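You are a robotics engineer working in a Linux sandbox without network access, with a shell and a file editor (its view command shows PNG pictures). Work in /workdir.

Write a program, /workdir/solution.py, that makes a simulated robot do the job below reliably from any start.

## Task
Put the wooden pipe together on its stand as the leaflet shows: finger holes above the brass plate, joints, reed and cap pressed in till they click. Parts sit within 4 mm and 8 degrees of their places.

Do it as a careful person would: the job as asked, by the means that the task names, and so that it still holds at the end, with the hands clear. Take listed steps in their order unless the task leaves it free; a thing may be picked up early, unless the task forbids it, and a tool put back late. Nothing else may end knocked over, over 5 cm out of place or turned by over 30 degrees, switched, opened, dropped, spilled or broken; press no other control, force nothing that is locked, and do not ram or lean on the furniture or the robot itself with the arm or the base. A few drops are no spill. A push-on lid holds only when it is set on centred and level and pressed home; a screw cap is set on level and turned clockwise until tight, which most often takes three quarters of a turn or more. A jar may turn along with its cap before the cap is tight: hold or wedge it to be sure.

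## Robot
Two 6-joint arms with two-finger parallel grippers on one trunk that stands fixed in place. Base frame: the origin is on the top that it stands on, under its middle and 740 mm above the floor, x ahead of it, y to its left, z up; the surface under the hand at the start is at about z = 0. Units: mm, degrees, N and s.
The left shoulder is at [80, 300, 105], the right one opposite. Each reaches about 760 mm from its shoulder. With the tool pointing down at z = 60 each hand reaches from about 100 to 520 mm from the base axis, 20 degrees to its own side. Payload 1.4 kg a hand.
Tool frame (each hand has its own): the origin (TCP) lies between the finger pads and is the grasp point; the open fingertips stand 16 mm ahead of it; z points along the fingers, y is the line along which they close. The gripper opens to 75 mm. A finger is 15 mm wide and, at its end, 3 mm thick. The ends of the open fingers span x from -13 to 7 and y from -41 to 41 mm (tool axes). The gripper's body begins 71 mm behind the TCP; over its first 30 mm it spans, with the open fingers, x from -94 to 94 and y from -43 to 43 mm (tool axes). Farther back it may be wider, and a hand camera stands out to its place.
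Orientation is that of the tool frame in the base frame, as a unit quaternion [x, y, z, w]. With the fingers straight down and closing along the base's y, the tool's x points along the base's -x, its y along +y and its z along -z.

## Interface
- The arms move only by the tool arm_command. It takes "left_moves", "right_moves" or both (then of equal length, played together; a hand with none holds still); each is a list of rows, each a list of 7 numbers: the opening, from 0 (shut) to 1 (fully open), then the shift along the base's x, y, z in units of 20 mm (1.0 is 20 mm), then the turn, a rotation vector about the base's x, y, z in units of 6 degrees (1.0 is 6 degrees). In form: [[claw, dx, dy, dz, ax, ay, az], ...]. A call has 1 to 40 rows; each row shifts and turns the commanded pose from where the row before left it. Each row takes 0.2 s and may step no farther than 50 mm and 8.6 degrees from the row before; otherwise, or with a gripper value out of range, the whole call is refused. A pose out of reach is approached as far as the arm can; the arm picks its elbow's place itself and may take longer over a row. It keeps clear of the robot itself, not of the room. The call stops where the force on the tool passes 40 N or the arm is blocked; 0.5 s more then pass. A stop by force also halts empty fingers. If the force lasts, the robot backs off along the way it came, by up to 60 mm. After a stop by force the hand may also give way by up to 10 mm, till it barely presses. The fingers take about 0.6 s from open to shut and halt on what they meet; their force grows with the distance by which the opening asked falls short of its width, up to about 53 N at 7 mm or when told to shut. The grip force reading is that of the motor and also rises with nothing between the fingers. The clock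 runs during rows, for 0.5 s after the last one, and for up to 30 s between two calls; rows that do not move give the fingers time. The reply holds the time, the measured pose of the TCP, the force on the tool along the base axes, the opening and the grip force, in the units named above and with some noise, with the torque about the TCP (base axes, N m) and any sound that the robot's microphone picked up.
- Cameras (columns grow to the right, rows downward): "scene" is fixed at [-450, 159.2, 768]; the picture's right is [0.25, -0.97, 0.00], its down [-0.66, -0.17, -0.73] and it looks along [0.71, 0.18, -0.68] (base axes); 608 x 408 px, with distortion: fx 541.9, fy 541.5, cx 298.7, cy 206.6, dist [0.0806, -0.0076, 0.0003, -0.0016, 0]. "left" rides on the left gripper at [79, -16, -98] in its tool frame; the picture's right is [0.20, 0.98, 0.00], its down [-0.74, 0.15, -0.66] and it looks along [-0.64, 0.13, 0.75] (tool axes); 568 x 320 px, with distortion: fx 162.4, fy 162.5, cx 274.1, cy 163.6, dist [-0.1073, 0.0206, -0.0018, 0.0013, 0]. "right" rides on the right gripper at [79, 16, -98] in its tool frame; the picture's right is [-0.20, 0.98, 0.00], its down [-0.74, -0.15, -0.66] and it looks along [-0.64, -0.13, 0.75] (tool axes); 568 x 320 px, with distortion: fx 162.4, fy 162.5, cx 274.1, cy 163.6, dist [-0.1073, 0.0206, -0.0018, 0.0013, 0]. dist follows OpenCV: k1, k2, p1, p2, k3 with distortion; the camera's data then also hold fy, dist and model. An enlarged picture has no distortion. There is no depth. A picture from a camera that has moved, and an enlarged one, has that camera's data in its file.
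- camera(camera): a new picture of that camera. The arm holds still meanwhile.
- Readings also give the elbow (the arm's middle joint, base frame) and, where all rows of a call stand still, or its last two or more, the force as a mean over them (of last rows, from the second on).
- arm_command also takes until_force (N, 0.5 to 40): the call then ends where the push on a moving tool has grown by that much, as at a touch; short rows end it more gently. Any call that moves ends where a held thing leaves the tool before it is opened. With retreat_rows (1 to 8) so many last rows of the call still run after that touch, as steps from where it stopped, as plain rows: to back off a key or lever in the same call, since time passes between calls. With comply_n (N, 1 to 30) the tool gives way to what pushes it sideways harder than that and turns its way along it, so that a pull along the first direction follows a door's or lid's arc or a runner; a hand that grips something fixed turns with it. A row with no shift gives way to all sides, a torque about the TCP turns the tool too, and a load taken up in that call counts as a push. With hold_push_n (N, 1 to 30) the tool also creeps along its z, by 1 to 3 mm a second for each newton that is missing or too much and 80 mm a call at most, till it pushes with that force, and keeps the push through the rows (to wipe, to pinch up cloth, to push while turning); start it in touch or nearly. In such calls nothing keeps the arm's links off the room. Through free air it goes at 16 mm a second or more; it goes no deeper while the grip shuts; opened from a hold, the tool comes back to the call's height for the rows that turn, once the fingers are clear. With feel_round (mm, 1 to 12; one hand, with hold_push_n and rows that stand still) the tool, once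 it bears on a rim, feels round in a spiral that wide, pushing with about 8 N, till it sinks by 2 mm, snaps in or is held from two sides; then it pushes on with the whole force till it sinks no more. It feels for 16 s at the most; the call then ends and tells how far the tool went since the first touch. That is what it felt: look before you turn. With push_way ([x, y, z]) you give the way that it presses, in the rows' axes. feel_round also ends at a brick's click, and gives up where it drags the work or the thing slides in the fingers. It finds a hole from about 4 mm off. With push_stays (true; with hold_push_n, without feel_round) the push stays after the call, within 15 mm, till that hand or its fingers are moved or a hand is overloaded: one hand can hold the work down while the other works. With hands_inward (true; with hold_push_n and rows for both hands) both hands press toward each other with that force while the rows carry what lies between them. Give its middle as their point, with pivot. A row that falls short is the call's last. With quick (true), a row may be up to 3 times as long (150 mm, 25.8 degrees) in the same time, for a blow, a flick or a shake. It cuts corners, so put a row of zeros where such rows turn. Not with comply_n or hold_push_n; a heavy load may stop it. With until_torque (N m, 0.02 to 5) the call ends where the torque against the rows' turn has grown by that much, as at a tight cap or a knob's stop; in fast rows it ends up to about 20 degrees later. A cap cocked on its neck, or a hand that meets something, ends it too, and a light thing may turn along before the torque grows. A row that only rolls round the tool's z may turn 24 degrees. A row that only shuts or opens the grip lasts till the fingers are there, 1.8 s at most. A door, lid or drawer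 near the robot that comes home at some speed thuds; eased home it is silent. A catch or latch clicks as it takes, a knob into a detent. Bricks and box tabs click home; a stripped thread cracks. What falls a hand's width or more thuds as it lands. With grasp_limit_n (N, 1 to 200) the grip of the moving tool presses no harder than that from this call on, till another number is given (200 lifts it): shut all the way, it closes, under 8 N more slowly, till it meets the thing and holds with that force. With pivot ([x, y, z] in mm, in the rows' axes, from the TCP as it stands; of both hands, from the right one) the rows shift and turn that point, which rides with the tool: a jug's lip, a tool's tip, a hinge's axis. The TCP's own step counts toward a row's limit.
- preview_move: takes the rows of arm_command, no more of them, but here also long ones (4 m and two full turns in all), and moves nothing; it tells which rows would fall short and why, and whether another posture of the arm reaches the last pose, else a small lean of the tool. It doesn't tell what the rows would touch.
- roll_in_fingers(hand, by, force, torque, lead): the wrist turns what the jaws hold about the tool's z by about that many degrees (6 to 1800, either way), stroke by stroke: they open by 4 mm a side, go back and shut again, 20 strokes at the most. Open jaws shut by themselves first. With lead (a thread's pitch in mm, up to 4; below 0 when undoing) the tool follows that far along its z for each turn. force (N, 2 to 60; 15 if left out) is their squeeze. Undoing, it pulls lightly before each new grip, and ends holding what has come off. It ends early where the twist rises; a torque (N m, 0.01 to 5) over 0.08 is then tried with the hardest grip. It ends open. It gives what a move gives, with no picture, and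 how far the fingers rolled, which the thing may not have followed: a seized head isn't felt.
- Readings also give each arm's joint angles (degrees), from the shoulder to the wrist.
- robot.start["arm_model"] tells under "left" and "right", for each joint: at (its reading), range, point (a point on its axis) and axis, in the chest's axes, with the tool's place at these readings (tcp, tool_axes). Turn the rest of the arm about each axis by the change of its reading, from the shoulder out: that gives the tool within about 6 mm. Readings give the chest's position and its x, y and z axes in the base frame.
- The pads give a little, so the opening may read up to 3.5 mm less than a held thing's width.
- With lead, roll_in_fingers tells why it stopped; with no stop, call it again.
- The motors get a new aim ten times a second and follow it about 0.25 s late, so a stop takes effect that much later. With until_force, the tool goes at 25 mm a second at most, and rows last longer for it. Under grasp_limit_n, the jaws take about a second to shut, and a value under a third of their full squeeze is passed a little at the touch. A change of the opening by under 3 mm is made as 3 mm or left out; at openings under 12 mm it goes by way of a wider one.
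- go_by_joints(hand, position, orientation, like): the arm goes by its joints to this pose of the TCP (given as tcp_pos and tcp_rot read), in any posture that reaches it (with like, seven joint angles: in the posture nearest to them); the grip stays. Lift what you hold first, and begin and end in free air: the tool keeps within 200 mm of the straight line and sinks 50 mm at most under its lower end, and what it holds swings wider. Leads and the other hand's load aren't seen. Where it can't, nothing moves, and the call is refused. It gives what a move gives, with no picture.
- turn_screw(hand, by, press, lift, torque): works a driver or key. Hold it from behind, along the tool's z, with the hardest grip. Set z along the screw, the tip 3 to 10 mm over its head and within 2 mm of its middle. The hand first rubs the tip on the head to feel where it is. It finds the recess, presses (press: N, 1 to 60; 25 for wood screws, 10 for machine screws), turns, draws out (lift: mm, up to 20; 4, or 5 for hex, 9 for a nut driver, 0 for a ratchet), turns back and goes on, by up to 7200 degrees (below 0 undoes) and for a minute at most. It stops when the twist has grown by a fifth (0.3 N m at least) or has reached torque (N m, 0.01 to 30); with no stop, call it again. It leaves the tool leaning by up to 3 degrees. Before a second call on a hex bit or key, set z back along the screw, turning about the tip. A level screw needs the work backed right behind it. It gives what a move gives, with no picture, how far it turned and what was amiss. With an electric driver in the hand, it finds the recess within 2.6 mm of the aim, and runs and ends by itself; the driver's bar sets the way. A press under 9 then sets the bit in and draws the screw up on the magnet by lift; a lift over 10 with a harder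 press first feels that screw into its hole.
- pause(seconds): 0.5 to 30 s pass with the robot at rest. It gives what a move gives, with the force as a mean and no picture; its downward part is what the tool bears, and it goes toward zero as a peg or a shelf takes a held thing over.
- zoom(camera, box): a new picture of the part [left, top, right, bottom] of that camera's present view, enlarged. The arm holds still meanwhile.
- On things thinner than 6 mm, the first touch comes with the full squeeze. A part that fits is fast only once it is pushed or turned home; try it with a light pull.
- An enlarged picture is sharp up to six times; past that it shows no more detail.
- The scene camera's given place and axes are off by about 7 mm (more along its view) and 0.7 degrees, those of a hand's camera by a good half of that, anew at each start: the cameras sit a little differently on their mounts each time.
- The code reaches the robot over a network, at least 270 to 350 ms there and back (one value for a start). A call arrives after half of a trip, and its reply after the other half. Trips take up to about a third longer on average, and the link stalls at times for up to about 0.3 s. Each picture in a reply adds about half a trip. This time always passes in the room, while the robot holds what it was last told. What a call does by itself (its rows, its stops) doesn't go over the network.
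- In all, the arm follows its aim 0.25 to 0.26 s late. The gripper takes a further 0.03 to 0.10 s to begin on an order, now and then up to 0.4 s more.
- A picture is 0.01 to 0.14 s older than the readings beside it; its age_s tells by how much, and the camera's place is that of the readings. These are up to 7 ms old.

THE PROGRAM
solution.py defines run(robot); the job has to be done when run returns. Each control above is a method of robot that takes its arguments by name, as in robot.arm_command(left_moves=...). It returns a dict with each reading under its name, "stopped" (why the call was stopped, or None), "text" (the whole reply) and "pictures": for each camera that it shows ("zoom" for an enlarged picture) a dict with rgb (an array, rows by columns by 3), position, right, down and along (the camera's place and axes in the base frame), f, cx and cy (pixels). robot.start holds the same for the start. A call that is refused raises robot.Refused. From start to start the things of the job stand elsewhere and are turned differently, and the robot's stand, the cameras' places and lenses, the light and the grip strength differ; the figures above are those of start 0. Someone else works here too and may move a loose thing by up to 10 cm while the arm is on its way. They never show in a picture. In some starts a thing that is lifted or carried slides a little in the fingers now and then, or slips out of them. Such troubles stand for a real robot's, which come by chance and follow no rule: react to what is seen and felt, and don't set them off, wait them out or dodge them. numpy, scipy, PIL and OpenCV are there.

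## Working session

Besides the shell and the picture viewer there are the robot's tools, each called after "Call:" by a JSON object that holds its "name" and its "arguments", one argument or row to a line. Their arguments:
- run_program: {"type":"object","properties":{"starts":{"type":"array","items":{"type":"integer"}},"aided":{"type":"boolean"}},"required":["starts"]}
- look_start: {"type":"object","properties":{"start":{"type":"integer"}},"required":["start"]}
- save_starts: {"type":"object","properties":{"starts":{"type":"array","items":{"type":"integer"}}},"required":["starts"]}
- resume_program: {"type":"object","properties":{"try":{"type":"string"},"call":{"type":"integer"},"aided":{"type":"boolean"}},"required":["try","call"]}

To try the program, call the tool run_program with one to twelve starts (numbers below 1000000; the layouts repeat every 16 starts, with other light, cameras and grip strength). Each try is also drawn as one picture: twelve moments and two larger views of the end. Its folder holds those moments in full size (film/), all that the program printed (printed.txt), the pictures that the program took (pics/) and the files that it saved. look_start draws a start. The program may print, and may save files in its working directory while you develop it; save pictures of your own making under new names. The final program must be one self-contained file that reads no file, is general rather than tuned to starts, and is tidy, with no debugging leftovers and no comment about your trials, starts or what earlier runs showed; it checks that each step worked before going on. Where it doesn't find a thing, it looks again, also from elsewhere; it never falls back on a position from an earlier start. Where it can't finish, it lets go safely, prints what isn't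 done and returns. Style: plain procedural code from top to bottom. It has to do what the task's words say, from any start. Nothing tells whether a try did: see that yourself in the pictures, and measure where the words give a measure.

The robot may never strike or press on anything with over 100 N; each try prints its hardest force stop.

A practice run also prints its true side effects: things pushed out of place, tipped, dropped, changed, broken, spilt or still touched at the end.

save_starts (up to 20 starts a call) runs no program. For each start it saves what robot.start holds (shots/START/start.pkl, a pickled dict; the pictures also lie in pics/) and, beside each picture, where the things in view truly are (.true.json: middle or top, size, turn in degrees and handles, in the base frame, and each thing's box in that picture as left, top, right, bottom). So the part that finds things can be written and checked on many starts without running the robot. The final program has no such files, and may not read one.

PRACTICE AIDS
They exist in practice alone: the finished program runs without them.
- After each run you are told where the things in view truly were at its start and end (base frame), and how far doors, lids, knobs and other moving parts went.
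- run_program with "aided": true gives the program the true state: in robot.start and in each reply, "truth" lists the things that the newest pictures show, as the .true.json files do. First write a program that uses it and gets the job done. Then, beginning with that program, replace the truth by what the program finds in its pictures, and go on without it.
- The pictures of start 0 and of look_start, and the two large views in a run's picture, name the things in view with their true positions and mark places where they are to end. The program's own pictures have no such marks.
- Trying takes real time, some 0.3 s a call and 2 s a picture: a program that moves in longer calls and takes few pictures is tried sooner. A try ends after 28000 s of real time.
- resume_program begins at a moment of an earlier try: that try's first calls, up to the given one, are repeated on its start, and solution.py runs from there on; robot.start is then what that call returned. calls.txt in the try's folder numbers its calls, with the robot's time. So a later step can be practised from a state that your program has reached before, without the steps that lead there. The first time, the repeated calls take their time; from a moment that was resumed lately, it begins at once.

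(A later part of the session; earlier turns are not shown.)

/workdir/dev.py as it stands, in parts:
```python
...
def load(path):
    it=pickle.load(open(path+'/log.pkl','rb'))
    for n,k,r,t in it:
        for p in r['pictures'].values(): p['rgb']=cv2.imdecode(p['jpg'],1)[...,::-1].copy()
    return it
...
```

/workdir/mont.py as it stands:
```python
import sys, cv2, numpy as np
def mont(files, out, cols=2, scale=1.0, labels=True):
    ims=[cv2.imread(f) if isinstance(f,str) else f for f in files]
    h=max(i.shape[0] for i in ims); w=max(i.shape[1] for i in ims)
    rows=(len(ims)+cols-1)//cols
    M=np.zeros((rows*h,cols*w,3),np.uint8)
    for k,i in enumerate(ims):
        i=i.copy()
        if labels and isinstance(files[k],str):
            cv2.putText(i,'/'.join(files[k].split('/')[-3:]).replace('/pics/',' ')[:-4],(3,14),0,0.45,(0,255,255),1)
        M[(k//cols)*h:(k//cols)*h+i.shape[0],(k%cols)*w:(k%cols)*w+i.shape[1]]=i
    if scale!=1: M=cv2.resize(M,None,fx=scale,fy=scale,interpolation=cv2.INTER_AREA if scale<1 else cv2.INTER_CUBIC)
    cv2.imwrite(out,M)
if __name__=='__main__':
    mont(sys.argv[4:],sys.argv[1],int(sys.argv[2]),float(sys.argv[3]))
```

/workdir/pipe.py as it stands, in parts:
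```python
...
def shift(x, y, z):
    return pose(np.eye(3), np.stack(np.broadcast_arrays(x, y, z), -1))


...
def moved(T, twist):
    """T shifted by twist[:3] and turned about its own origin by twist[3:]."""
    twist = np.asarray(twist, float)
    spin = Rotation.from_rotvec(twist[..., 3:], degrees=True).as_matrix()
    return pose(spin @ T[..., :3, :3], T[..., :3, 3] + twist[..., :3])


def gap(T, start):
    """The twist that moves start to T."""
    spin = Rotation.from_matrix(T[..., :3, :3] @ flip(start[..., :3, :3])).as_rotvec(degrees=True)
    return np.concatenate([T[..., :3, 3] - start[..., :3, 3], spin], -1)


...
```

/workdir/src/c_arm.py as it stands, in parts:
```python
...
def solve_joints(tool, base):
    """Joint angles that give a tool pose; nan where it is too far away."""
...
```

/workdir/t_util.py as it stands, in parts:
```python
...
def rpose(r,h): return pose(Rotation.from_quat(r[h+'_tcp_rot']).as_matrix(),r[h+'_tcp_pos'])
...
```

```bash
cd /workdir; ls runs | tail -20; grep -n -E "seek|inspect|search|VS TRUTH|calibrate|twins|recheck" runs/009_start8/trace.txt | head -90 | cut -c1-190
```

```text
005_start14
005_start2
005_start3
005_start4
005_start6
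005_start7
005_start8
005_start9
006_start10
006_start12
007_start11
007_start12
007_start2
007_start7
008_start4
008_start8
009_start3
009_start4
009_start7
009_start8
2:   1    0.0   seek leaflet 2.06 0.94 0.66 0.67 0.98 T[557.6 -68.8   0.0]
3:   1    0.0   seek rack 1.62 0.55 0.46 0.86 1.00 T[ 384.5 -454.1    0.0]
4:   1    0.0   seek stand 2.08 0.78 0.63 0.96 1.00 T[ 299.6 -243.5    0.0]
5:   1    0.0   seek bell 1.77 0.79 0.51 0.67 1.00 T[ 199.4 -114.1    0.0]
6:   2    0.0   seek leaflet 2.07 0.94 0.66 0.67 0.97 T[557.8 -67.8   0.0]
7:   2    0.0   seek rack 1.60 0.54 0.46 0.86 1.00 T[ 384.3 -454.0    0.0]
8:   2    0.0   seek stand 2.08 0.78 0.63 0.96 1.00 T[ 299.6 -243.2    0.0]
9:   2    0.0   seek bell 1.75 0.77 0.50 0.68 1.00 T[ 199.7 -115.3    0.0]
10:   3    8.9   search([leaflet,stand],[ 307.3 -273.7    0.0],250,20)
12:   3    8.9   calibrate(8)
16:   6   13.3     seek thick joint 0.64 0.39 0.24 0.01 1.00 T[ 432.5 -143.6   15.9]
17:   6   13.3     seek slim joint 1.12 0.54 0.46 0.17 1.00 T[ 381.0 -456.3    7.0]
18:   6   13.3     seek reed 0.79 0.48 0.27 0.05 0.80 T[ 416.3 -505.7   11.0]
19:   6   13.3     seek wide ferrule 0.74 0.32 0.23 0.28 0.81 T[ 629.9 -283.9    0.0]
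20:   6   13.3     seek narrow ferrule 1.79 0.69 0.66 0.64 1.00 T[ 369.6 -105.8    0.0]
24:   9   21.2     seek thick joint 1.51 0.70 0.50 0.44 0.92 T[ 249.5 -332.7   15.9]
25:   9   21.2     seek wide ferrule 1.10 0.75 0.17 0.25 0.91 T[ 523.3 -592.5    0.0]
31:  14   29.3     seek slim joint 0.79 0.34 0.21 0.34 0.77 T[ 293.0 -411.0    7.0]
32:  14   29.3     seek cap 1.54 0.79 0.59 0.24 1.00 T[ 663.2 -293.6   12.0]
33:  14   29.3     seek wide ferrule 0.64 0.28 0.15 0.30 1.00 T[ 450.7 -160.5    0.0]
37:  17   33.6     seek slim joint 1.51 0.73 0.44 0.48 0.76 T[ 397.9 -445.9    7.0]
38:  17   33.6     seek wide ferrule 0.93 0.35 0.36 0.30 1.00 T[485.0 139.9   0.0]
42:  20   41.7     seek wide ferrule 0.55 0.36 0.13 0.08 1.00 T[ 709.9 -265.6    0.0]
46:  23   46.0     seek wide ferrule 0.81 0.38 0.22 0.29 1.00 T[ 456.3 -263.0    0.0]
50:  26   50.0     seek wide ferrule 0.85 0.34 0.40 0.16 1.00 T[ 304.6 -552.6    0.0]
54:  29   54.3     seek wide ferrule 0.41 0.11 0.07 0.34 0.91 T[ 113.0 -443.1    0.0]
55:  29   54.3     twins stand 12.64 10.06 8.67 9.39
56:  29   54.3   search({..},[ 307.3 -273.7    0.0],300,20)
60:  32   59.3     seek wide ferrule 0.72 0.29 0.18 0.36 1.00 T[ 350.9 -589.2    0.0]
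64:  35   63.6     seek wide ferrule 1.85 0.59 0.72 0.77 1.00 T[ 172.8 -182.9    0.0]
68:  38   68.8     seek reed 1.25 0.73 0.26 0.38 0.81 T[ 438.2 -498.1   11.0]
70:  38   68.8   inspect(thick joint)
74:  38   68.8   inspect(cap)
78:  38   68.8   inspect(wide ferrule)
82:  38   68.8   inspect(reed)
86:  38   68.8   search({..},[ 307.3 -273.7    0.0],300,20)
90:  41   74.9     seek thick joint 1.39 0.68 0.41 0.43 1.00 T[ 265.6 -350.6   15.9]
91:  41   74.9     seek cap 1.45 0.53 0.54 0.54 0.83 T[ 346.8 -598.6   12.0]
92:  41   74.9     seek wide ferrule 0.75 0.26 0.18 0.44 0.91 T[ 652.1 -272.2    0.0]
96:  44   79.3     seek wide ferrule 0.47 0.30 0.07 0.15 0.93 T[ 672.2 -304.9    0.0]
100:  47   86.5     seek wide ferrule 1.98 0.70 0.70 0.81 1.00 T[ 168.8 -182.3    0.0]
104:  50   92.8     seek reed 1.38 0.72 0.48 0.26 0.85 T[ 436.9 -488.2   11.0]
106:  50   92.8   inspect(thick joint)
110:  50   92.8   inspect(cap)
114:  50   92.8   inspect(wide ferrule)
118:  50   92.8   inspect(reed)
122:  50   92.8   search({..},[ 307.3 -273.7    0.0],300,20)
126:  53   99.7     seek cap 1.66 0.69 0.54 0.61 0.91 T[ 346.6 -594.5   12.0]
127:  53   99.7     seek wide ferrule 0.65 0.27 0.13 0.34 0.82 T[ 274.0 -608.5    0.0]
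131:  56  103.9     seek thick joint 1.39 0.74 0.42 0.34 1.00 T[ 264.8 -352.0   15.9]
132:  56  103.9     seek wide ferrule 1.95 0.62 0.74 0.84 1.00 T[ 167.2 -185.4    0.0]
136:  59  109.4     seek reed 0.99 0.61 0.33 0.08 0.84 T[ 426.7 -495.5   11.0]
140:  62  113.6     seek reed 1.23 0.69 0.32 0.32 0.85 T[ 438.8 -493.4   11.0]
142:  62  113.6   inspect(cap)
146:  62  113.6   inspect(thick joint)
150:  62  113.6   inspect(wide ferrule)
154:  62  113.6   inspect(reed)
159:  62  113.6 VS TRUTH leafl 15.3/-0.5 t0 y-1|stand 5.5/0.0 t0 y-1|rack 2.8/-0.1 t0 y179|bell 6.7/0.1 t0|wide  MISSING|thick MISSING|narro 8.5/0.1 t0|slim  6.7/-0.5 t0|reed MISSING|cap MIS
165:  62  113.6     inspect(bell)
168:  65  122.9       recheck bell hand 0.13 1.43 290 surprise 198.11 [11.7 -9.9 -0.0 -0.5 -0.1  0.0]
171:  68  127.7       recheck bell hand 0.64 1.31 339 surprise 79.19 [-4.5  5.9 -0.1  0.2 -0.2  0.0]
179:  72  133.6       recheck bell hand 1.42 1.39 380 surprise 8.71 [-1.0  0.9 -0.2  0.2 -0.2  0.0]
180:  73  133.6       recheck bell scene 1.41 1.39 307 surprise 5.76 [ 0.3  0.1  0.0  0.1  0.0 -0.0]
183:  81  145.6     recheck bell hand 1.38 1.38 323 surprise 24.30 [-1.4  1.4 -1.0  0.7  0.2 -0.6]
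184:  82  145.6     recheck bell scene 1.38 1.38 259 surprise 5.29 [-0.6 -0.2  0.7 -0.2  0.2  0.0]
186:  85  150.6     recheck bell hand 1.31 1.32 342 surprise 2.05 [ 0.2  0.3  0.1  0.0 -0.2 -0.0]
187:  86  150.6     recheck bell scene 0.43 1.47 196 surprise 24.91 [-6.3 -0.7  3.9 -0.2  0.3 -0.1]
190:  87  150.6         recheck bell hand 1.44 1.43 180 surprise 3.09 [ 0.5  0.4 -0.6  0.0  0.3 -0.1]
191:  87  150.6         recheck stand hand 0.35 1.74 75 surprise 188.31 [ 8.2 -7.5  0.1 -0.1 -0.1 -0.5]
192:  88  150.6         recheck bell scene 1.50 1.48 197 surprise 2.22 [-1.0 -0.1  0.3 -0.0 -0.1 -0.0]
193:  88  150.6         recheck stand scene 1.14 1.64 121 surprise 16.59 [-0.9  0.3  0.1  0.1  0.0  0.5]
195:  93  159.0         recheck bell hand 1.26 1.27 197 surprise 0.25 [-0.1  0.1 -0.1  0.0  0.1 -0.0]
196:  93  159.0         recheck stand hand 1.76 1.77 82 surprise 1.41 [-0.0  0.1  0.0 -0.0 -0.1 -0.2]
197:  94  159.0         recheck bell scene 1.57 1.57 193 surprise 1.25 [-0.4  0.0  0.1  0.0 -0.0 -0.0]
198:  94  159.0         recheck stand scene 1.08 1.62 118 surprise 9.08 [-0.4  0.3  0.1  0.0  0.1  0.2]
200:  99  165.0         recheck bell hand 1.33 1.33 195 surprise 0.26 [-0.1  0.0  0.0  0.0  0.1 -0.0]
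201:  99  165.0         recheck stand hand 1.74 1.78 82 surprise 1.05 [ 0.1  0.0  0.0 -0.0 -0.0 -0.1]
202: 100  165.0         recheck bell scene 1.59 1.60 192 surprise 0.26 [-0.2 -0.0  0.0 -0.0 -0.0 -0.0]
203: 100  165.0         recheck stand scene 1.66 1.67 115 surprise 5.24 [-0.2  0.2  0.1  0.0  0.0  0.1]
219: 119  193.1   inspect(bell,20)
222: 122  197.5     recheck bell hand 1.30 1.30 314 surprise 3.48 [ 0.6  2.6 -3.4  0.5 -1.1  0.0]
225: 125  203.6     recheck bell hand 1.18 1.20 290 surprise 37.10 [ 1.8 -3.7  0.8  0.8  1.1  0.0]
232: 125  203.6     search([wide ferrule],[ 167.4 -185.4    5.9],120,14,dropped=False)
236: 128  209.7       seek wide ferrule 1.98 0.59 0.73 0.94 1.00 T[ 163.1 -186.5    0.0]
238: 128  209.7     inspect(wide ferrule)
241: 131  213.5       recheck wide ferrule hand 0.46 1.49 327 surprise 56.43 [-2.0  6.0  0.0 -0.0 -0.1  0.0]
244: 134  217.9       recheck wide ferrule hand 1.37 1.37 294 surprise 16.09 [-1.6 -0.2  0.3  0.2  0.0 -0.0]
252: 138  225.3       recheck wide ferrule hand 0.44 1.52 488 surprise 27.58 [ 4.3  0.2  0.1 -0.0 -0.4 -0.0]
253: 139  225.3       recheck wide ferrule scene 1.41 1.42 266 surprise 2.40 [-0.3 -0.2  0.0  0.1  0.1  0.0]
256: 147  237.2     recheck wide ferrule hand 1.16 1.16 404 surprise 2.26 [-0.1  0.6 -2.2 -0.7  1.4 -0.1]
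```

View /workdir/start0/pics/000_scene.png

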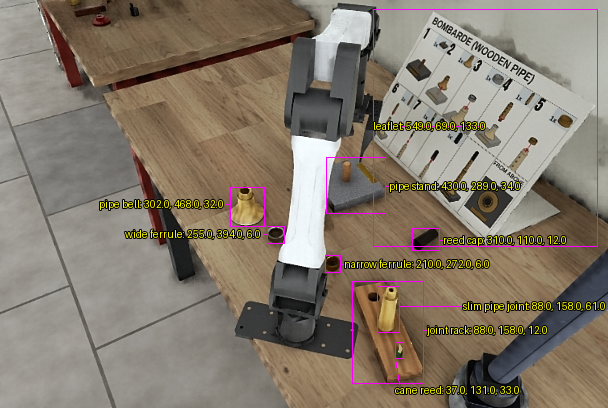

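```bash
cd /workdir; grep -n "fit_part" runs/009_start8/trace.txt | grep -v CHECK; sed -n '/fit_part(thick/,$p' runs/009_start8/trace.txt | grep -v -E "travel|go_look|observe|lower|recheck .* scene" | cut -c1-170 | head -120
```

```text
162:  62  113.6 fit_part(bell)
230: 125  203.6 fit_part(wide ferrule)
292: 180  278.8 fit_part(thick joint)
 180  278.8 fit_part(thick joint)
 180  278.8   locate(thick joint)
 180  278.8     search([thick joint],[ 212.0 -356.9   15.0],120,14,dropped=False)
 183  283.5       seek thick joint 1.73 0.96 0.71 0.09 1.00 T[ 265.6 -343.7   15.9]
 189  294.7       seek thick joint 1.37 0.69 0.38 0.42 1.00 T[ 263.6 -347.2   15.9]
 189  294.7      -> True
 189  294.7     inspect(thick joint)
 192  299.8       recheck thick joint hand 1.64 1.63 177 surprise 3.83 [ 1.3  1.0  0.2  0.0 -0.0 -0.6]
 195  303.6       recheck thick joint hand 1.40 1.40 225 surprise 31.52 [ 2.6 -4.3  0.0  0.0 -0.1  0.2]
 195  303.6       holes thick joint 320 0.08 0.96 3
 195  303.6       holes thick joint 201 0.93 0.41 3
 195  303.6       holes at -159.66 yaw 99.01 stand 27.38
 195  303.6      -> True
 195  303.6    -> True
 195  303.6   on pipe thick joint [ -46.3 -109.8  -53.4] tilt 91.08
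 195  303.6   bring(thick joint)
 195  303.6     plan thick joint -inf pick -inf put -inf spin 159.67 az 0 tilt 0.00 roll 0 h 42 feasible 13 547
 195  303.6     relay -3.42 T[ 265.1 -109.7   15.4]
 195  303.6     take(thick joint,T[ 4.7 -1.7 44.0])
 199  309.3       recheck thick joint hand 1.38 1.36 255 surprise 31.21 [-1.8  4.2  0.1  0.0 -0.1  0.0]
 206  318.4       gripped 28.50 [ 0.0 -1.1 -0.1 -0.3  0.1 -0.2]
 206  318.4      -> True
 208  320.7     recheck thick joint hand 1.27 1.27 224 surprise 1.12 [-0.9  0.2  0.8  0.2 -1.2 -0.3]
 209  320.7     set_down(thick joint,T[ 265.1 -109.7   15.4])
 212  326.7       recheck thick joint hand 1.23 1.22 222 surprise 0.23 [-0.0  0.1  0.1  0.0  0.0  0.0]
 220  339.2   on pipe thick joint [-48.6 131.1 -54.1] tilt 91.08
 220  339.2   on pipe thick joint [-48.6 131.1 -54.1] tilt 91.08
 220  339.2   locate(thick joint)
 220  339.2     inspect(thick joint)
 223  341.2       recheck thick joint hand 1.44 1.44 247 surprise 0.67 [-2.3 -9.4  0.1 -0.0 -0.2 -0.6]
 226  345.2       recheck thick joint hand 1.58 1.59 184 surprise 2.13 [ 0.1  0.2 -0.1 -0.0  0.0  0.1]
 226  345.2       holes thick joint 48 0.01 0.79 3
 226  345.2       holes thick joint 331 0.72 0.39 3
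 226  345.2      -> True
 226  345.2    -> True
 226  345.2   on pipe thick joint [-50.8 121.9 -54.1] tilt 91.24
 226  345.2   bring(thick joint)
 226  345.2     plan thick joint -3.14 pick -1.00 put -1.06 spin 159.68 az 20 tilt 75.00 roll 0 h 82 feasible 58 547
 226  345.2     take(thick joint,T[ 5.0 -1.9 81.4])
 230  353.2       recheck thick joint hand 0.94 1.71 186 surprise 30.02 [-4.3  0.6 -0.2  0.0  0.2  0.1]
 237  363.1       gripped 26.10 [-1.7 -2.0 -4.3 -0.3 -0.1  0.4]
 237  363.1      -> True
 239  365.4     recheck thick joint hand 1.47 1.47 166 surprise 1.71 [ 2.7 -0.7 -0.6  0.1  0.8  0.2]
 243  375.0     recheck thick joint hand 1.34 1.35 163 surprise 0.14 [ 0.1  0.1 -0.0  0.1 -0.0 -0.0]
 244  375.0     insert(thick joint,-139.68)
 244  375.0       line_up(thick joint,-139.68,70)
 245  375.0         recheck thick joint hand 1.32 1.36 96 surprise 0.63 [-0.1  0.1 -0.0  0.1  0.1 -0.0]
 245  375.0         recheck bell hand FAIL 0 0 20
 246  375.0         miss [ 2.1  1.9 -9.3  1.2 -1.1  0.9]
 251  382.6         recheck thick joint hand 1.30 1.41 111 surprise 18.20 [ 0.0  0.0 -0.1 -0.0  0.1  0.0]
 251  382.6         recheck bell hand 1.52 1.66 40 surprise 18.78 [ 0.0  0.2 -0.1 -0.1 -0.0 -0.0]
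 252  382.6         miss [ 1.0  2.2  3.5  0.5 -0.9  0.8]
 257  388.8         recheck thick joint hand 1.34 1.44 109 surprise 0.41 [-0.0  0.0  0.0  0.0  0.0  0.0]
 257  388.8         recheck bell hand 1.69 1.70 69 surprise 5.20 [-0.0  0.2 -0.1 -0.1 -0.0 -0.0]
 258  388.8         miss [ 0.7  2.4  3.9  0.5 -1.0  0.8]
 263  394.9         recheck thick joint hand 1.36 1.49 114 surprise 13.98 [ 0.1  0.0 -0.1 -0.0  0.0 -0.0]
 263  394.9         recheck bell hand 1.61 1.61 74 surprise 0.90 [-0.0  0.0 -0.0  0.0 -0.0 -0.0]
 264  394.9         miss [-0.0  1.6  2.5  0.3 -1.2  0.8]
 268  401.1        -> False
 268  401.1      -> False
 268  401.1     set_down(thick joint,T[ 259.0 -119.7   15.2])
 271  409.4       recheck thick joint hand 1.53 1.54 166 surprise 0.70 [-0.0 -0.0  0.2  0.0  0.0 -0.0]
 279  422.2   on pipe thick joint [-54.2 120.5 -54.5] tilt 90.98
 279  422.2   on pipe thick joint [-54.2 120.5 -54.5] tilt 90.98
 279  422.2   locate(thick joint)
 279  422.2     inspect(thick joint)
 282  428.1       recheck thick joint hand 1.51 1.51 253 surprise 1.58 [-2.7  3.5 -0.0 -0.0 -0.1  1.4]
 285  431.4       recheck thick joint hand 1.63 1.63 185 surprise 0.82 [ 0.2 -0.4 -0.1 -0.0 -0.1 -0.0]
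 285  431.4       holes thick joint 126 0.01 0.26 3
 285  431.4       holes thick joint 330 0.57 0.31 3
 285  431.4      -> True
 285  431.4    -> True
 285  431.4   on pipe thick joint [-56.7 123.6 -54.7] tilt 91.11
 285  431.4   bring(thick joint)
 285  431.4     plan thick joint -3.16 pick -1.03 put -1.06 spin 159.65 az 20 tilt 75.00 roll 0 h 82 feasible 60 554
 285  431.4     take(thick joint,T[ 5.0 -1.9 81.4])
 289  439.5       recheck thick joint hand 1.72 1.72 184 surprise 6.73 [-0.3 -0.6  0.0  0.0  0.1  0.1]
 296  448.7       gripped 26.10 [-2.3 -1.2 -2.4 -0.0 -0.4  0.5]
 296  448.7      -> True
 298  451.0     recheck thick joint hand 1.56 1.56 162 surprise 1.66 [ 2.1 -0.9 -0.3  0.1  0.5 -0.1]
 302  460.2     recheck thick joint hand 1.31 1.31 162 surprise 0.36 [ 0.2  0.1 -0.1  0.1 -0.1  0.0]
 303  460.2     insert(thick joint,-139.65)
 303  460.2       line_up(thick joint,-139.65,70)
 304  460.2         recheck thick joint hand 1.36 1.42 100 surprise 0.46 [ 0.1  0.1  0.0  0.1  0.0 -0.0]
 304  460.2         recheck bell hand 1.69 1.70 51 surprise 0.84 [ 0.0  0.1 -0.0 -0.0  0.0  0.0]
 305  460.2         miss [ 3.4  1.7 -7.6  1.4 -1.4  0.8]
 310  468.2         recheck thick joint hand 1.36 1.33 104 surprise 0.25 [-0.0  0.0 -0.0  0.0  0.0  0.0]
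 310  468.2         recheck bell hand 1.49 1.49 68 surprise 1.16 [-0.0  0.0 -0.0 -0.0 -0.0  0.0]
 311  468.2         miss [ 2.0  1.9  5.4  0.2 -1.3  1.0]
 316  474.6         recheck thick joint hand 1.35 1.47 97 surprise 11.69 [ 0.1  0.0 -0.1 -0.0  0.0  0.0]
 316  474.6         recheck bell hand 1.22 1.28 61 surprise 0.52 [ 0.0 -0.0  0.0  0.0  0.0 -0.0]
 317  474.6         miss [ 2.7  1.7  6.7  0.4 -1.6  0.7]
 322  480.7         recheck thick joint hand 1.36 1.37 103 surprise 0.21 [-0.0 -0.0 -0.0  0.0  0.0  0.0]
 322  480.7         recheck bell hand 1.48 1.48 67 surprise 0.36 [ 0.0 -0.0 -0.0  0.0 -0.0 -0.0]
 323  480.7         miss [ 2.5  2.5  5.2  0.3 -1.3  0.8]
 327  487.0        -> False
 327  487.0      -> False
 327  487.0     set_down(thick joint,T[ 256.2 -117.9   15.1])
 330  495.7       recheck thick joint hand 1.57 1.58 160 surprise 0.36 [-0.0 -0.0  0.1  0.0  0.0  0.0]
 338  508.3   on pipe thick joint [-56.8 122.1 -54.8] tilt 90.99
 338  508.3   on pipe thick joint [-56.8 122.1 -54.8] tilt 90.99
 338  508.3   locate(thick joint)
 338  508.3     inspect(thick joint)
 341  513.7       recheck thick joint hand 1.45 1.45 256 surprise 0.94 [-4.8  5.3 -0.1 -0.0  0.0  1.8]
 344  517.2       recheck thick joint hand 1.62 1.62 181 surprise 3.16 [ 0.8 -0.4 -0.2  0.0  0.0 -0.0]
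 344  517.2       holes thick joint 344 0.07 0.21 2
 344  517.2       holes thick joint 330 0.72 0.33 3
 344  517.2      -> True
 344  517.2    -> True
 344  517.2   on pipe thick joint [-60.9 126.9 -55.2] tilt 90.95
 344  517.2   bring(thick joint)
 344  517.2     plan thick joint -3.20 pick -1.06 put -1.06 spin 159.62 az 20 tilt 75.00 roll 0 h 82 feasible 59 553
 344  517.2     take(thick joint,T[ 5.0 -1.9 81.4])
 348  525.5       recheck thick joint hand 1.71 1.70 185 surprise 3.01 [ 0.1 -0.3  0.0  0.0  0.1 -0.1]
 355  534.7       gripped 26.10 [-2.9 -0.7 -2.8  0.1 -0.2  0.7]
 355  534.7      -> True
 357  537.0     recheck thick joint hand 1.56 1.56 162 surprise 1.77 [ 2.4 -0.9  0.1  0.0  0.3 -0.1]
 361  546.9     recheck thick joint hand 1.39 1.39 161 surprise 0.22 [ 0.2  0.0 -0.1  0.0 -0.0  0.0]
 362  546.9     insert(thick joint,-139.62)
 362  546.9       line_up(thick joint,-139.62,70)
```

```bash
cd /workdir; cat dev.py t_util.py t_k.py | head -90
```

```text
"development helpers: logging wrapper round the robot and simple moves"
import numpy as np, pickle, time, cv2
from kin import *
class Log:
    def __init__(s,robot):
        s.r=robot; s.start=robot.start; s.Refused=robot.Refused; s.items=[('start',{},s.strip(robot.start),'')]; s.tag=''; s.n=0
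    def strip(s,r):
        o={k:v for k,v in r.items() if k not in('pictures','text')}
        o['pictures']={k:{**{a:b for a,b in p.items() if a!='rgb'},'jpg':cv2.imencode('.jpg',p['rgb'][...,::-1],[1,97,cv2.IMWRITE_JPEG_SAMPLING_FACTOR,cv2.IMWRITE_JPEG_SAMPLING_FACTOR_444])[1]} for k,p in r.get('pictures',{}).items()}
        o['text']=r.get('text')
        return o
    def __getattr__(s,name):
        def f(**k):
            r=getattr(s.r,name)(**k); s.items.append((name,k,s.strip(r),s.tag)); return r
        return f
    def save(s): pickle.dump(s.items,open('log.pkl','wb'))
def load(path):
    it=pickle.load(open(path+'/log.pkl','rb'))
    for n,k,r,t in it:
        for p in r['pictures'].values(): p['rgb']=cv2.imdecode(p['jpg'],1)[...,::-1].copy()
    return it
def rd(r,h): return pose(Rot.from_quat(r[h+'_tcp_rot']).as_matrix(),r[h+'_tcp_pos'])
def project(p,X):
    d=np.atleast_2d(X)-p['position']; z=d@p['along']; x=d@p['right']/z; y=d@p['down']/z
    if 'dist' in p:
        k1,k2,p1,p2,k3=p['dist']; r2=x*x+y*y; g=1+r2*(k1+r2*(k2+r2*k3))
        x,y=x*g+2*p1*x*y+p2*(r2+2*x*x),y*g+p1*(r2+2*y*y)+2*p2*x*y
    return np.c_[p['f']*x+p['cx'],p.get('fy',p['f'])*y+p['cy']]
class Arm:
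    def __init__(s,robot,h):
        s.R=robot; s.h=h; s.side=1 if h=='left' else -1; s.last=robot.start; s.cmd=rd(s.last,h); s.claw=1
    def rows(s,Ts,**k):
        rows=[]
        for T in Ts:
            dp=T[:3,3]-s.cmd[:3,3]; dr=Rot.from_matrix(T[:3,:3]@s.cmd[:3,:3].T).as_rotvec(degrees=True)
            n=int(max(1,np.ceil(max(np.linalg.norm(dp)/k.get('step',45),np.linalg.norm(dr)/8))))
            rows+=[[s.claw,*map(float,dp/n/20),*map(float,dr/n/6)]]*n; s.cmd=T.copy()
        k.pop('step',0)
        for i in range(0,len(rows),40):
            s.last=s.R.arm_command(**{s.h+'_moves':rows[i:i+40]},**k)
            if s.last['stopped']: print('STOP',s.last['stopped']); break
        return s.last
    def joints(s,T):
        a=ik(s.cmd,s.side); b=ik(T,s.side); n=int(np.abs(b-a).max()/6)+1
        return s.rows([fk(a+(b-a)*(i+1)/n,s.side) for i in range(n)])
    def err(s):
        T=rd(s.last,s.h); return (T[:3,3]-s.cmd[:3,3]).round(1), Rot.from_matrix(T[:3,:3]@s.cmd[:3,:3].T).as_rotvec(degrees=True).round(1)
import sys,pickle,json; sys.path.insert(0,'/workdir')
import numpy as np, cv2
import pipe as P
from pipe import *
from dev import load
from mont import mont
np.set_printoptions(suppress=True,linewidth=220,precision=1,sign=' ',floatmode='fixed')
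cv2.setNumThreads(1)
NAMES={'pipe stand':'stand','joint rack':'rack','pipe bell':'bell','wide ferrule':'wide ferrule','narrow ferrule':'narrow ferrule','thick pipe joint':'thick joint','slim pipe joint':'slim joint','cane reed':'reed','reed cap':'cap','leaflet':'leaflet'}
def tpose(t):
    n=NAMES[t['name']]; return shift(*t['centre'])@turn(Z,t['yaw'])@turn(Y,t['tilt'])@shift(0,0,-t['size'][2]/2)
def truth(s):
    return {NAMES[x['name']]:tpose(x) for c in('scene','left','right') for x in json.load(open(f'/workdir/shots/{s%16}/pics/000_{c}.true.json'))['things']}
def cpose(p): return pose(Rotation.from_matrix(np.array([p['right'],p['down'],p['along']]).T).as_matrix(),p['position'])
def rpose(r,h): return pose(Rotation.from_quat(r[h+'_tcp_rot']).as_matrix(),r[h+'_tcp_pos'])
def world(start,h):
    side=1 if h=='left' else -1; w=SimpleNamespace(hand=h,side=side,base=shift(60,300*side,105),errors=ERRORS.copy(),spread=np.diag(ERROR_SPREAD**2),spots=[],things={},sightings=[],opening=75,idle=np.zeros((0,4)))
    w.mount=inverse(rpose(start,h))@cpose(start['pictures'][h]); w.scene=cpose(start['pictures']['scene']); w.joints=solve_joints(rpose(start,h),w.base); return w
def dots(im,uv,c,k=1,r=.7):
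    for a,b in (uv+.5)*k-.5:
        if abs(a)<1e4 and abs(b)<1e4: cv2.circle(im,(int(a*16),int(b*16)),int(r*16),c,-1,cv2.LINE_AA,4)
def draw(w,pic,names=None,k=1,balls=False,im=None,seen=None,c=(255,0,0)):
    if im is None: im=cv2.resize(pic.rgb[...,::-1],None,fx=k,fy=k,interpolation=cv2.INTER_CUBIC)
    C=camera_of(w,pic.joints,pic.by_hand)
    for n in (w.things if names is None else names):
        S=expect(w,pic,spot_of(w,n))[0] if seen is None else seen
        pts,d,sh=shown_edges(w,pic,n,S); dots(im,pixels(pic,carry(S,pts)),c,k)
    if balls:
        B=robot_balls(w,pic.joints,pic.opening); c=carry(inverse(C),B[:,:3])
        for p,uv,r in zip(c,pixels(pic,c),B[:,3]):
            if p[2]>r+10: cv2.circle(im,tuple(int(v*k) for v in uv),int(k*r*pic.focal/p[2]),(0,255,0),1,cv2.LINE_AA)
    return im
from t_util import *
np.set_printoptions(precision=2)
def rows(run,lo,hi,show=True):
    it=load('runs/'+run); h=[k for n,a,r,t in it if n=='arm_command' for k in a if k.endswith('_moves')][0][:-6]; base=shift(60,300 if h=='left' else -300,105)
    cmd=rpose(it[0][2],h); out=[]
    for i,(n,a,r,t) in enumerate(it):
        if n!='arm_command': continue
        for row in a[h+'_moves']: cmd=moved(cmd,np.array(row[1:])*[20,20,20,6,6,6])
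        T=rpose(r,h)
        if r['stopped']: cmd=T; continue
        q=solve_joints(T,base); dq=solve_joints(cmd,base)-q; ch=frames(q,base); J=joint_twists(ch,T[:3,3])
```

```bash
cd /workdir; cat > t_j.py <<'E'
"python3 t_j.py RUN lo hi : aimed minus actual joints, per arm_command"
from t_util import *
np.set_printoptions(precision=2)
def rows(run):
    it=pickle.load(open('runs/'+run+'/log.pkl','rb')); h=[k for n,a,r,t in it if n=='arm_command' for k in a if k.endswith('_moves')][0][:-6]; base=shift(60,300 if h=='left' else -300,105)
    cmd=rpose(it[0][2],h); out=[]
    for i,(n,a,r,t) in enumerate(it):
        if n!='arm_command': continue
        for row in a[h+'_moves']: cmd=moved(cmd,np.array(row[1:])*[20,20,20,6,6,6])
        T=rpose(r,h)
        if r['stopped'] or 'out of reach' in r['text']: cmd=T
        q=solve_joints(T,base); out.append((i,q,solve_joints(cmd,base),np.array(r[h+'_ft_force']),r[h+'_width'],r['stopped'],len(a[h+'_moves']),gap(T,cmd)))
    return out
if __name__=='__main__':
    o=rows(sys.argv[1]); prev=None
    for i,q,c,F,wd,st,n,g in o:
        if int(sys.argv[2])<=i<=int(sys.argv[3]): print(i,n,'dcmd',c-prev[1],'dq',q-prev[0],'lag',c-q,'F',F.round(0),st or '')
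        prev=(q,c)
    print(q)
E
OMP_NUM_THREADS=1 python3 t_j.py 009_start8 240 268;  OMP_NUM_THREADS=1 python3 t_j.py 009_start8 302 322
```

```text
242 34 dcmd [-77.65 -42.13  12.80 -42.78 -33.55  89.60] dq [-78.04 -41.37  10.18 -38.60 -32.23  88.46] lag [-0.96 -0.05  0.51 -2.34 -2.11  0.64] F [ 0.00 -0.00  1.00] 
247 3 dcmd [ 0.02 -0.55  2.97 -1.92  0.04 -0.05] dq [ 0.04 -0.40  3.05 -2.12 -0.10 -0.08] lag [-0.98 -0.20  0.44 -2.14 -1.96  0.67] F [-1.00  1.00  0.00] 
248 1 dcmd [-0.69 -0.14  0.30 -1.00 -1.00  0.47] dq [-0.25 -0.32  0.30 -0.72 -0.36  0.47] lag [-1.43 -0.02  0.44 -2.43 -2.60  0.67] F [-0.00  0.00  0.00] 
249 1 dcmd [-0.31  0.08  0.09  0.00 -0.00  0.14] dq [-0.87  0.20  0.23 -0.33 -0.78  0.07] lag [-0.87 -0.14  0.30 -2.10 -1.82  0.74] F [-0.00 -0.00  1.00] 
250 1 dcmd [ 0.09 -0.06 -0.07 -0.00  0.00  0.09] dq [ 0.36 -0.13 -0.01  0.04  0.32  0.15] lag [-1.14 -0.06  0.25 -2.14 -2.14  0.68] F [ 1.00  0.00 -0.00] 
253 2 dcmd [ 0.86 -0.01 -0.12  1.06  0.95 -0.51] dq [ 0.55 -0.01 -0.13  0.85  0.57 -0.45] lag [-0.84 -0.07  0.26 -1.93 -1.76  0.61] F [-0.00  1.00  1.00] 
254 1 dcmd [-0.59 -0.05  0.18 -1.00 -1.00  0.43] dq [-0.42 -0.51  0.37 -0.74 -0.62  0.49] lag [-1.00  0.39  0.07 -2.19 -2.14  0.55] F [-0.00  0.00 -1.00] 
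255 1 dcmd [-0.29  0.31 -0.08  0.00  0.00  0.09] dq [-0.43  0.33  0.06 -0.19 -0.32 -0.09] lag [-0.87  0.37 -0.07 -2.00 -1.82  0.73] F [-1.00  1.00 -1.00] 
256 1 dcmd [ 0.00  0.08 -0.12  0.00 -0.00  0.15] dq [ 0.26  0.22 -0.16  0.06  0.31  0.19] lag [-1.13  0.23 -0.02 -2.05 -2.13  0.70] F [-2.00  0.00 -2.00] 
259 2 dcmd [ 1.03 -0.45  0.14  1.03  1.18 -0.51] dq [ 1.07 -0.25  0.02  0.74  0.97 -0.31] lag [-1.17  0.03  0.10 -1.76 -1.93  0.50] F [ 0.00  0.00 -0.00] 
260 1 dcmd [-0.82  0.02  0.07 -1.00 -1.00  0.35] dq [-1.15 -0.28  0.28 -0.91 -1.13  0.24] lag [-0.84  0.34 -0.10 -1.85 -1.80  0.62] F [ 1.00  1.00 -0.00] 
261 1 dcmd [-0.01  0.22 -0.12  0.00 -0.00  0.19] dq [-0.05  0.01 -0.05  0.04 -0.04 -0.02] lag [-0.80  0.54 -0.18 -1.90 -1.76  0.82] F [-0.00  0.00 -0.00] 
262 1 dcmd [ 0.02  0.21 -0.09 -0.00  0.00  0.20] dq [ 0.27  0.87 -0.67  0.29  0.27  0.46] lag [-1.06 -0.11  0.40 -2.19 -2.03  0.56] F [-0.00  0.00  2.00] 
265 1 dcmd [ 0.72 -0.55  0.20  1.03  0.90 -0.68] dq [ 0.98 -0.85  0.31  0.86  1.24 -0.41] lag [-1.31  0.18  0.29 -2.02 -2.38  0.29] F [ 0.00  0.00 -0.00] 
266 1 dcmd [-0.92  0.13  0.20 -1.00 -1.00  0.20] dq [-0.67  0.13  0.10 -0.52 -0.61  0.02] lag [-1.57  0.18  0.40 -2.50 -2.77  0.47] F [-1.00  1.00 -2.00] 
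267 1 dcmd [-0.08  0.04  0.14  0.00 -0.00  0.19] dq [-0.51 -0.10  0.36 -0.28 -0.57  0.28] lag [-1.14  0.31  0.17 -2.22 -2.20  0.38] F [ 1.00  0.00  0.00] 
268 1 dcmd [ 0.00  0.10 -0.12 -0.00  0.00 -0.01] dq [-0.03  0.32 -0.26  0.11 -0.02 -0.03] lag [-1.11  0.09  0.32 -2.33 -2.18  0.41] F [-0.00  1.00 -2.00] 
[ 94.60 -16.54 139.78  63.01  18.68 -87.74]
306 3 dcmd [ 0.18 -0.58  3.05 -2.20  0.19 -0.00] dq [-0.43 -0.31  2.82 -2.16 -0.66 -0.02] lag [-0.79 -0.10  0.52 -2.46 -1.70  0.73] F [-0.00  0.00  0.00] 
307 1 dcmd [-0.55 -0.07  0.37 -1.00 -1.00  0.51] dq [ 0.12 -0.21  0.34 -0.53 -0.08  0.47] lag [-1.46  0.04  0.55 -2.94 -2.62  0.77] F [ 0.00  0.00 -0.00] 
308 1 dcmd [-0.45  0.07  0.13 -0.00 -0.00  0.18] dq [-0.47 -0.27  0.59 -0.80 -0.33  0.48] lag [-1.44  0.38  0.08 -2.14 -2.29  0.47] F [-1.00 -1.00 -1.00] 
309 1 dcmd [-0.00  0.26 -0.29  0.00 -0.00 -0.15] dq [-0.03  0.17 -0.24  0.13  0.05  0.08] lag [-1.41  0.47  0.04 -2.27 -2.34  0.23] F [-0.00 -1.00 -2.00] 
312 2 dcmd [ 1.01 -0.31 -0.21  1.05  1.01 -0.50] dq [ 0.41 -0.07 -0.49  1.16  0.46 -0.64] lag [-0.81  0.23  0.33 -2.37 -1.79  0.37] F [ 0.00  1.00  1.00] 
313 1 dcmd [-0.57  0.16  0.23 -1.00 -1.00  0.26] dq [-0.05  0.17  0.11 -0.58 -0.47  0.01] lag [-1.33  0.22  0.44 -2.79 -2.32  0.63] F [ 1.00  0.00 -2.00] 
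314 1 dcmd [-0.43  0.04  0.15  0.00 -0.00  0.26] dq [-0.17 -0.07  0.11 -0.01  0.14  0.16] lag [-1.60  0.33  0.48 -2.78 -2.47  0.72] F [ 0.00  0.00 -1.00] 
315 1 dcmd [ 0.00  0.09  0.07 -0.00  0.00  0.14] dq [-0.42 -0.01  0.22 -0.12 -0.55  0.20] lag [-1.18  0.43  0.33 -2.66 -1.91  0.67] F [ 0.00  1.00  1.00] 
318 2 dcmd [ 0.85 -0.34 -0.45  1.04  0.84 -0.64] dq [ 0.90 -0.18 -0.34  0.54  1.00 -0.44] lag [-1.24  0.27  0.23 -2.16 -2.08  0.47] F [ 1.00 -0.00  2.00] 
319 1 dcmd [-0.87  0.19  0.16 -1.00 -1.00  0.33] dq [-0.67  0.36 -0.02 -0.50 -0.64  0.16] lag [-1.43  0.10  0.40 -2.66 -2.44  0.63] F [-0.00  0.00 -1.00] 
320 1 dcmd [-0.13 -0.06  0.17  0.00  0.00  0.21] dq [-0.27 -0.30  0.34 -0.28 -0.35 -0.01] lag [-1.30  0.34  0.23 -2.38 -2.09  0.86] F [ 0.00  0.00  1.00] 
321 1 dcmd [ 0.00  0.15 -0.07 -0.00  0.00  0.22] dq [-0.33 -0.07  0.00  0.10 -0.29  0.29] lag [-0.97  0.55  0.16 -2.48 -1.80  0.80] F [-0.00  2.00  1.00] 
[ 94.60 -16.54 139.78  63.01  18.68 -87.74]
```

```bash
cd /workdir; sed -n '/fit_part(thick/,$p' runs/009_start3/trace.txt | grep -E "fit_part|facing error|stroke [-0-9]|turned|holes at|inserted|bear|press |plan|TEXT|on pipe|gripped|CHECK" | cut -c1-150 | awk '!/on pipe/ || $0!=p {print} {p=$0}' | head -130
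```

```text
 243  411.6 fit_part(thick joint)
 243  411.6   on pipe thick joint [  79.2 -179.9  -55.1] tilt 90.79
 249  421.6       holes at -155.18 yaw -138.55 stand 116.19
 249  421.6   on pipe thick joint [  79.1 -179.8  -55.4] tilt 90.75
 249  421.6     plan thick joint -inf pick -inf put -2.48 spin 155.17 az 0 tilt 0.00 roll 0 h 42 feasible 18 417
 260  439.4       gripped 28.70 [ 0.5 -0.7 -0.0 -0.0  0.3  0.2]
 274  460.4   on pipe thick joint [ 130.2 -126.7  -56.0] tilt 90.75
 280  468.6   on pipe thick joint [ 136.5 -131.7  -55.7] tilt 90.99
 280  468.6     plan thick joint -3.04 pick -1.29 put -1.17 spin 155.18 az 320 tilt 60.00 roll 0 h 82 feasible 74 417
 290  485.4       gripped 26.20 [ 0.9 -0.0 -0.3  0.5  0.0 -0.0]
 319  521.8       bear 2.50 [ 0.7  0.6 -0.9 -0.1  0.1  0.2] F [-2.4  0.0  8.2] w 26.20 0 True
 320  523.4       inserted thick joint 50.92 [0.0 0.0]
 322  527.4   on pipe thick joint [ 1.0 -2.2  4.3] tilt 1.22
 328  535.6   CHECKPOINT 328 face
 328  535.6     facing error -48.85
 328  535.6       stroke -48.85 1.63 az 200 tilt 45.00
 338  549.2         gripped 26.20 [ 0.3 -0.1 -0.2 -0.1 -0.2  0.0]
 340  555.0       turned [-0.1  0.2 -0.2 -0.1  0.2 -0.0] F [-0.9  0.3  0.7]
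 365  604.1       holes at -35.22 yaw 81.00 stand 116.24
 365  604.1     facing error 35.23
 365  604.1       stroke 35.23 1.43 az 240 tilt 45.00
 374  619.0         gripped 26.60 [ 0.1 -0.1  0.3 -0.1  0.2  0.1]
 375  622.7       turned [ 0.3  0.1 -0.1 -0.4 -0.2  0.1] F [1.0 0.5 1.9]
 380  631.9       holes at -0.89 yaw 115.47 stand 116.24
 380  631.9     facing error 0.76
 380  631.9   CHECKPOINT 380 press
 380  631.9     press -1.55 az 230 tilt 30.00 [ 0.0  1.3  1.8 15.3 -0.7  0.1]
 389  645.9       gripped 26.60 [ 0.3  0.4 -0.0  0.1  0.1  0.2]
 390  647.2     bear 2.50 [-0.2  0.2 -0.5 -0.1  0.0  0.1] F [-0.7  1.0  1.6] w 26.60 0 True
 391  648.5     bear 5.00 [-0.6 -0.6 -0.7  0.1 -0.0 -0.2] F [ 1.1 -0.1  4.1] w 26.60 0 True
 392  649.8     bear 7.50 [-0.8  0.2 -0.7  0.1  0.1  0.1] F [ 0.8 -0.6  5.6] w 26.60 0 True
 393  651.1     bear 10.00 [-1.2  0.5 -1.8 -0.1  0.1  0.1] F [ 0.4 -0.2 11.0] w 26.60 0 True
 394  652.4     bear 12.50 [-1.8 -0.1 -3.0  0.1  0.5 -0.0] F [0.8 0.7 9.7] w 26.60 0 True
 395  653.7     bear 15.00 [-1.9  1.1 -4.9  0.2  0.9  0.0] F [-1.6 -0.4 14.8] w 26.60 0 True
 396  655.0     TEXT heard: snap
 396  655.0     bear 17.50 [-2.6  0.4 -7.6  0.1  0.7 -0.1] F [ 0.6  0.0 14.3] w 26.60 1 True
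 405  670.1   on pipe thick joint [ 2.0 -0.1  0.9] tilt 2.34
 405  670.1 CHECKPOINT 405 fit_part
 405  670.1 fit_part(narrow ferrule)
 414  688.0   on pipe narrow ferrule [-191.1  398.5 -166.1] tilt 0.09
 414  688.0     plan narrow ferrule -inf pick -inf put -inf spin 0 az 0 tilt 0.00 roll 0 h 8 feasible 13 45
 423  709.4       gripped 27.60 [ 0.5 -0.0 -0.2  0.1 -0.1  0.2]
 436  730.9   on pipe narrow ferrule [ 104.8   76.0 -166.0] tilt 0.09
 442  739.2   on pipe narrow ferrule [ 105.9   78.4 -166.1] tilt 0.12
 442  739.2     plan narrow ferrule -1.51 pick -0.65 put -0.87 spin 140 az 350 tilt 30.00 roll 0 h 8 feasible 210 45
 453  755.8       gripped 27.30 [-0.7  0.6 -0.4  0.1  0.0 -0.4]
 476  783.2       inserted narrow ferrule 95.66 [0.0 0.0]
 478  787.1   on pipe narrow ferrule [ 0.2 -0.0  0.7] tilt 0.39
 484  794.0   on pipe narrow ferrule [-0.1 -0.1 -0.2] tilt 2.17
 484  794.0 CHECKPOINT 484 fit_part
 484  794.0 fit_part(slim joint)
 484  794.0   on pipe slim joint [ 187.2  -54.2 -154.0] tilt 0.13
 490  803.9       holes at -43.81 yaw -43.62 stand 116.24
 490  803.9   on pipe slim joint [ 187.2  -53.9 -154.1] tilt 0.12
 490  803.9     plan slim joint -2.41 pick -0.70 put -0.77 spin 0 az 350 tilt 60.00 roll 0 h 74 feasible 645 105
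 500  819.0       gripped 22.40 [ 0.7 -0.0 -0.5 -0.1  0.1  0.1]
 528  853.0       bear 2.50 [-0.4  0.3 -2.0 -0.0  0.3  0.1] F [-0.9 -0.1  3.2] w 22.40 1 True
 529  854.7       inserted slim joint 99.17 [0.0 0.0]
 531  858.8   on pipe slim joint [ 2.5 -3.3  9.6] tilt 1.66
 537  869.1     holes at -2.59 yaw -12.11 stand 116.23
 537  869.1   CHECKPOINT 537 face
 537  869.1     facing error 128.34
 537  869.1       stroke 20.00 -0.28 az 350 tilt 67.50
 548  885.0         gripped 22.00 [-0.4  0.5  0.2  0.0 -0.1 -0.0]
 551  890.0       turned [-0.2  0.4  0.3 -0.2  0.1  0.1] F [ 0.3 -0.3  2.2]
 553  894.2     facing error 108.22
 553  894.2       stroke 20.00 -0.28 az 330 tilt 67.50
 561  905.3         gripped 22.00 [ 0.2  0.2 -0.6 -0.5  0.2  0.2]
 563  909.2       turned [-0.0 -0.3 -0.1 -0.2 -0.3 -0.0] F [-1.9 -1.7  1.1]
 565  913.4     facing error 88.20
 565  913.4       stroke 20.00 -0.38 az 310 tilt 60.00
 576  928.2         gripped 22.00 [ 0.6  0.8  1.3 -0.2 -0.3 -0.3]
 579  933.5       turned [-0.0  0.1 -0.1 -0.2 -0.2  0.3] F [-1.7 -1.1  1.6]
 581  937.5     facing error 67.95
 581  937.5       stroke 20.00 -0.41 az 290 tilt 60.00
 589  947.5         gripped 22.00 [ 0.3  0.0 -0.1 -0.6  0.1  0.3]
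 593  953.6       turned [-0.2  0.1 -0.1 -0.2 -0.3  0.2] F [0.5 0.4 3.0]
 595  957.5     facing error 47.75
 595  957.5       stroke 47.75 0.91 az 250 tilt 45.00
 604  969.3         gripped 23.40 [ 0.2  0.3 -0.3 -0.4  0.2  0.3]
 608  977.1       turned [-0.5  0.1 -0.4 -0.1  0.2 -0.0] F [ 1.0 -0.2 -1.3]
 613  986.2       holes at 6.44 yaw 122.66 stand 116.24
 613  986.2     facing error -6.42
 613  986.2       stroke -6.42 0.99 az 220 tilt 67.50
 624 1001.9         gripped 22.40 [ 0.8 -0.8  0.9 -0.0 -0.2  0.1]
 626 1004.9       turned [ 0.3  0.4 -0.5 -0.4 -0.1  0.2] F [-0.8 -0.2 -0.7]
 631 1012.7       holes at 0.80 yaw 117.19 stand 116.24
 631 1012.7     facing error -0.95
 631 1012.7   CHECKPOINT 631 press
 631 1012.7     press -2.02 az 220 tilt 60.00 [ 0.0  1.3  2.2 35.5 -2.0 -0.6]
 639 1024.8       gripped 22.40 [ 0.4  0.0 -0.6 -0.2  0.1  0.1]
 640 1026.3     bear 2.50 [-0.6  1.0 -0.7 -0.3 -0.0  0.4] F [ 0.0 -0.8  4.3] w 22.40 1 True
 641 1027.8     bear 5.00 [-1.6 -0.3 -1.4  0.0  0.2  0.3] F [-0.3  0.1  4.2] w 22.40 1 True
 642 1029.4     bear 7.50 [-2.4 -0.3 -3.0 -0.0  0.5 -0.5] F [0.0 0.4 7.4] w 22.40 1 True
 643 1030.9     bear 10.00 [-3.5  0.1 -6.0 -0.0  0.7  0.1] F [-2.6 -1.8 10.0] w 22.40 1 True
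 644 1032.4     TEXT heard: snap
 644 1032.4     bear 12.50 [ -2.9  -0.1 -10.4   0.0   1.0  -0.1] F [-4.0 -0.2 15.9] w 22.40 2 True
 653 1050.1   on pipe slim joint [ 1.0 -4.4  0.7] tilt 1.49
 653 1050.1 CHECKPOINT 653 fit_part
 653 1050.1 fit_part(reed)
 653 1050.1   on pipe reed [ 241.0  -59.2 -244.5] tilt 0.02
 659 1062.1   on pipe reed [ 241.1  -59.0 -244.6] tilt 0.25
 659 1062.1     plan reed -2.50 pick -1.37 put -1.13 spin 320 az 350 tilt 52.50 roll 0 h 21 feasible 37 16
 670 1078.8       gripped 8.00 [1.2 0.2 0.6 0.0 0.1 0.2]
 698 1113.5       inserted reed 95.42 [0.0 0.0]
 700 1117.5   on pipe reed [ 1.3 -1.2  1.4] tilt 0.48
 706 1125.0   CHECKPOINT 706 face
 706 1125.0     facing error -88.80
 706 1125.0       stroke -10.00 -1.14 az 330 tilt 67.50
 714 1137.7         gripped 8.00 [ 0.9 -0.7 -0.5 -0.5 -0.1  0.1]
 717 1141.8       turned [ 0.4  0.2  0.0  0.2  0.1 -0.0] F [-0.1 -0.4 -0.4]
 719 1146.0     facing error -78.90
 719 1146.0       stroke -10.00 -0.87 az 330 tilt 67.50
 730 1159.0         gripped 8.00 [ 0.6 -0.4  0.4 -0.1 -0.0  0.0]
 732 1162.4       turned [ 0.4 -0.2  0.2 -0.1  0.3  0.2] F [-0.5 -1.4 -0.3]
 734 1166.4     facing error -72.00
 734 1166.4       stroke -10.00 -0.63 az 340 tilt 67.50
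 745 1179.8         gripped 8.00 [ 0.1 -0.1  0.8  0.0 -0.3  0.0]
 747 1183.0       turned [ 0.1  0.3  0.4 -0.2  0.1  0.2] F [-0.7 -0.7  0.1]
 749 1187.1     facing error -63.09
 749 1187.1       stroke -10.00 -0.65 az 350 tilt 67.50
 757 1197.2         gripped 8.00 [ 0.7 -0.3  0.1 -0.3  0.2  0.2]
 760 1201.5       turned [ 0.4  0.3  0.0 -0.0 -0.1  0.2] F [-0.5 -1.3  0.1]
 762 1205.6     facing error -57.06
 762 1205.6       stroke -10.00 -0.63 az 0 tilt 67.50
 771 1216.9         gripped 8.00 [ 0.4 -0.7  0.1  0.2 -0.0 -0.0]
 775 1222.4       turned [ 0.0 -0.1  0.6  0.2 -0.1  0.1] F [-0.1 -0.9  0.8]
 777 1226.4     facing error -44.38
 777 1226.4       stroke -10.00 -0.63 az 10 tilt 67.50
 785 1236.5         gripped 8.00 [ 0.5  0.6 -0.3 -0.2 -0.1  0.5]
```

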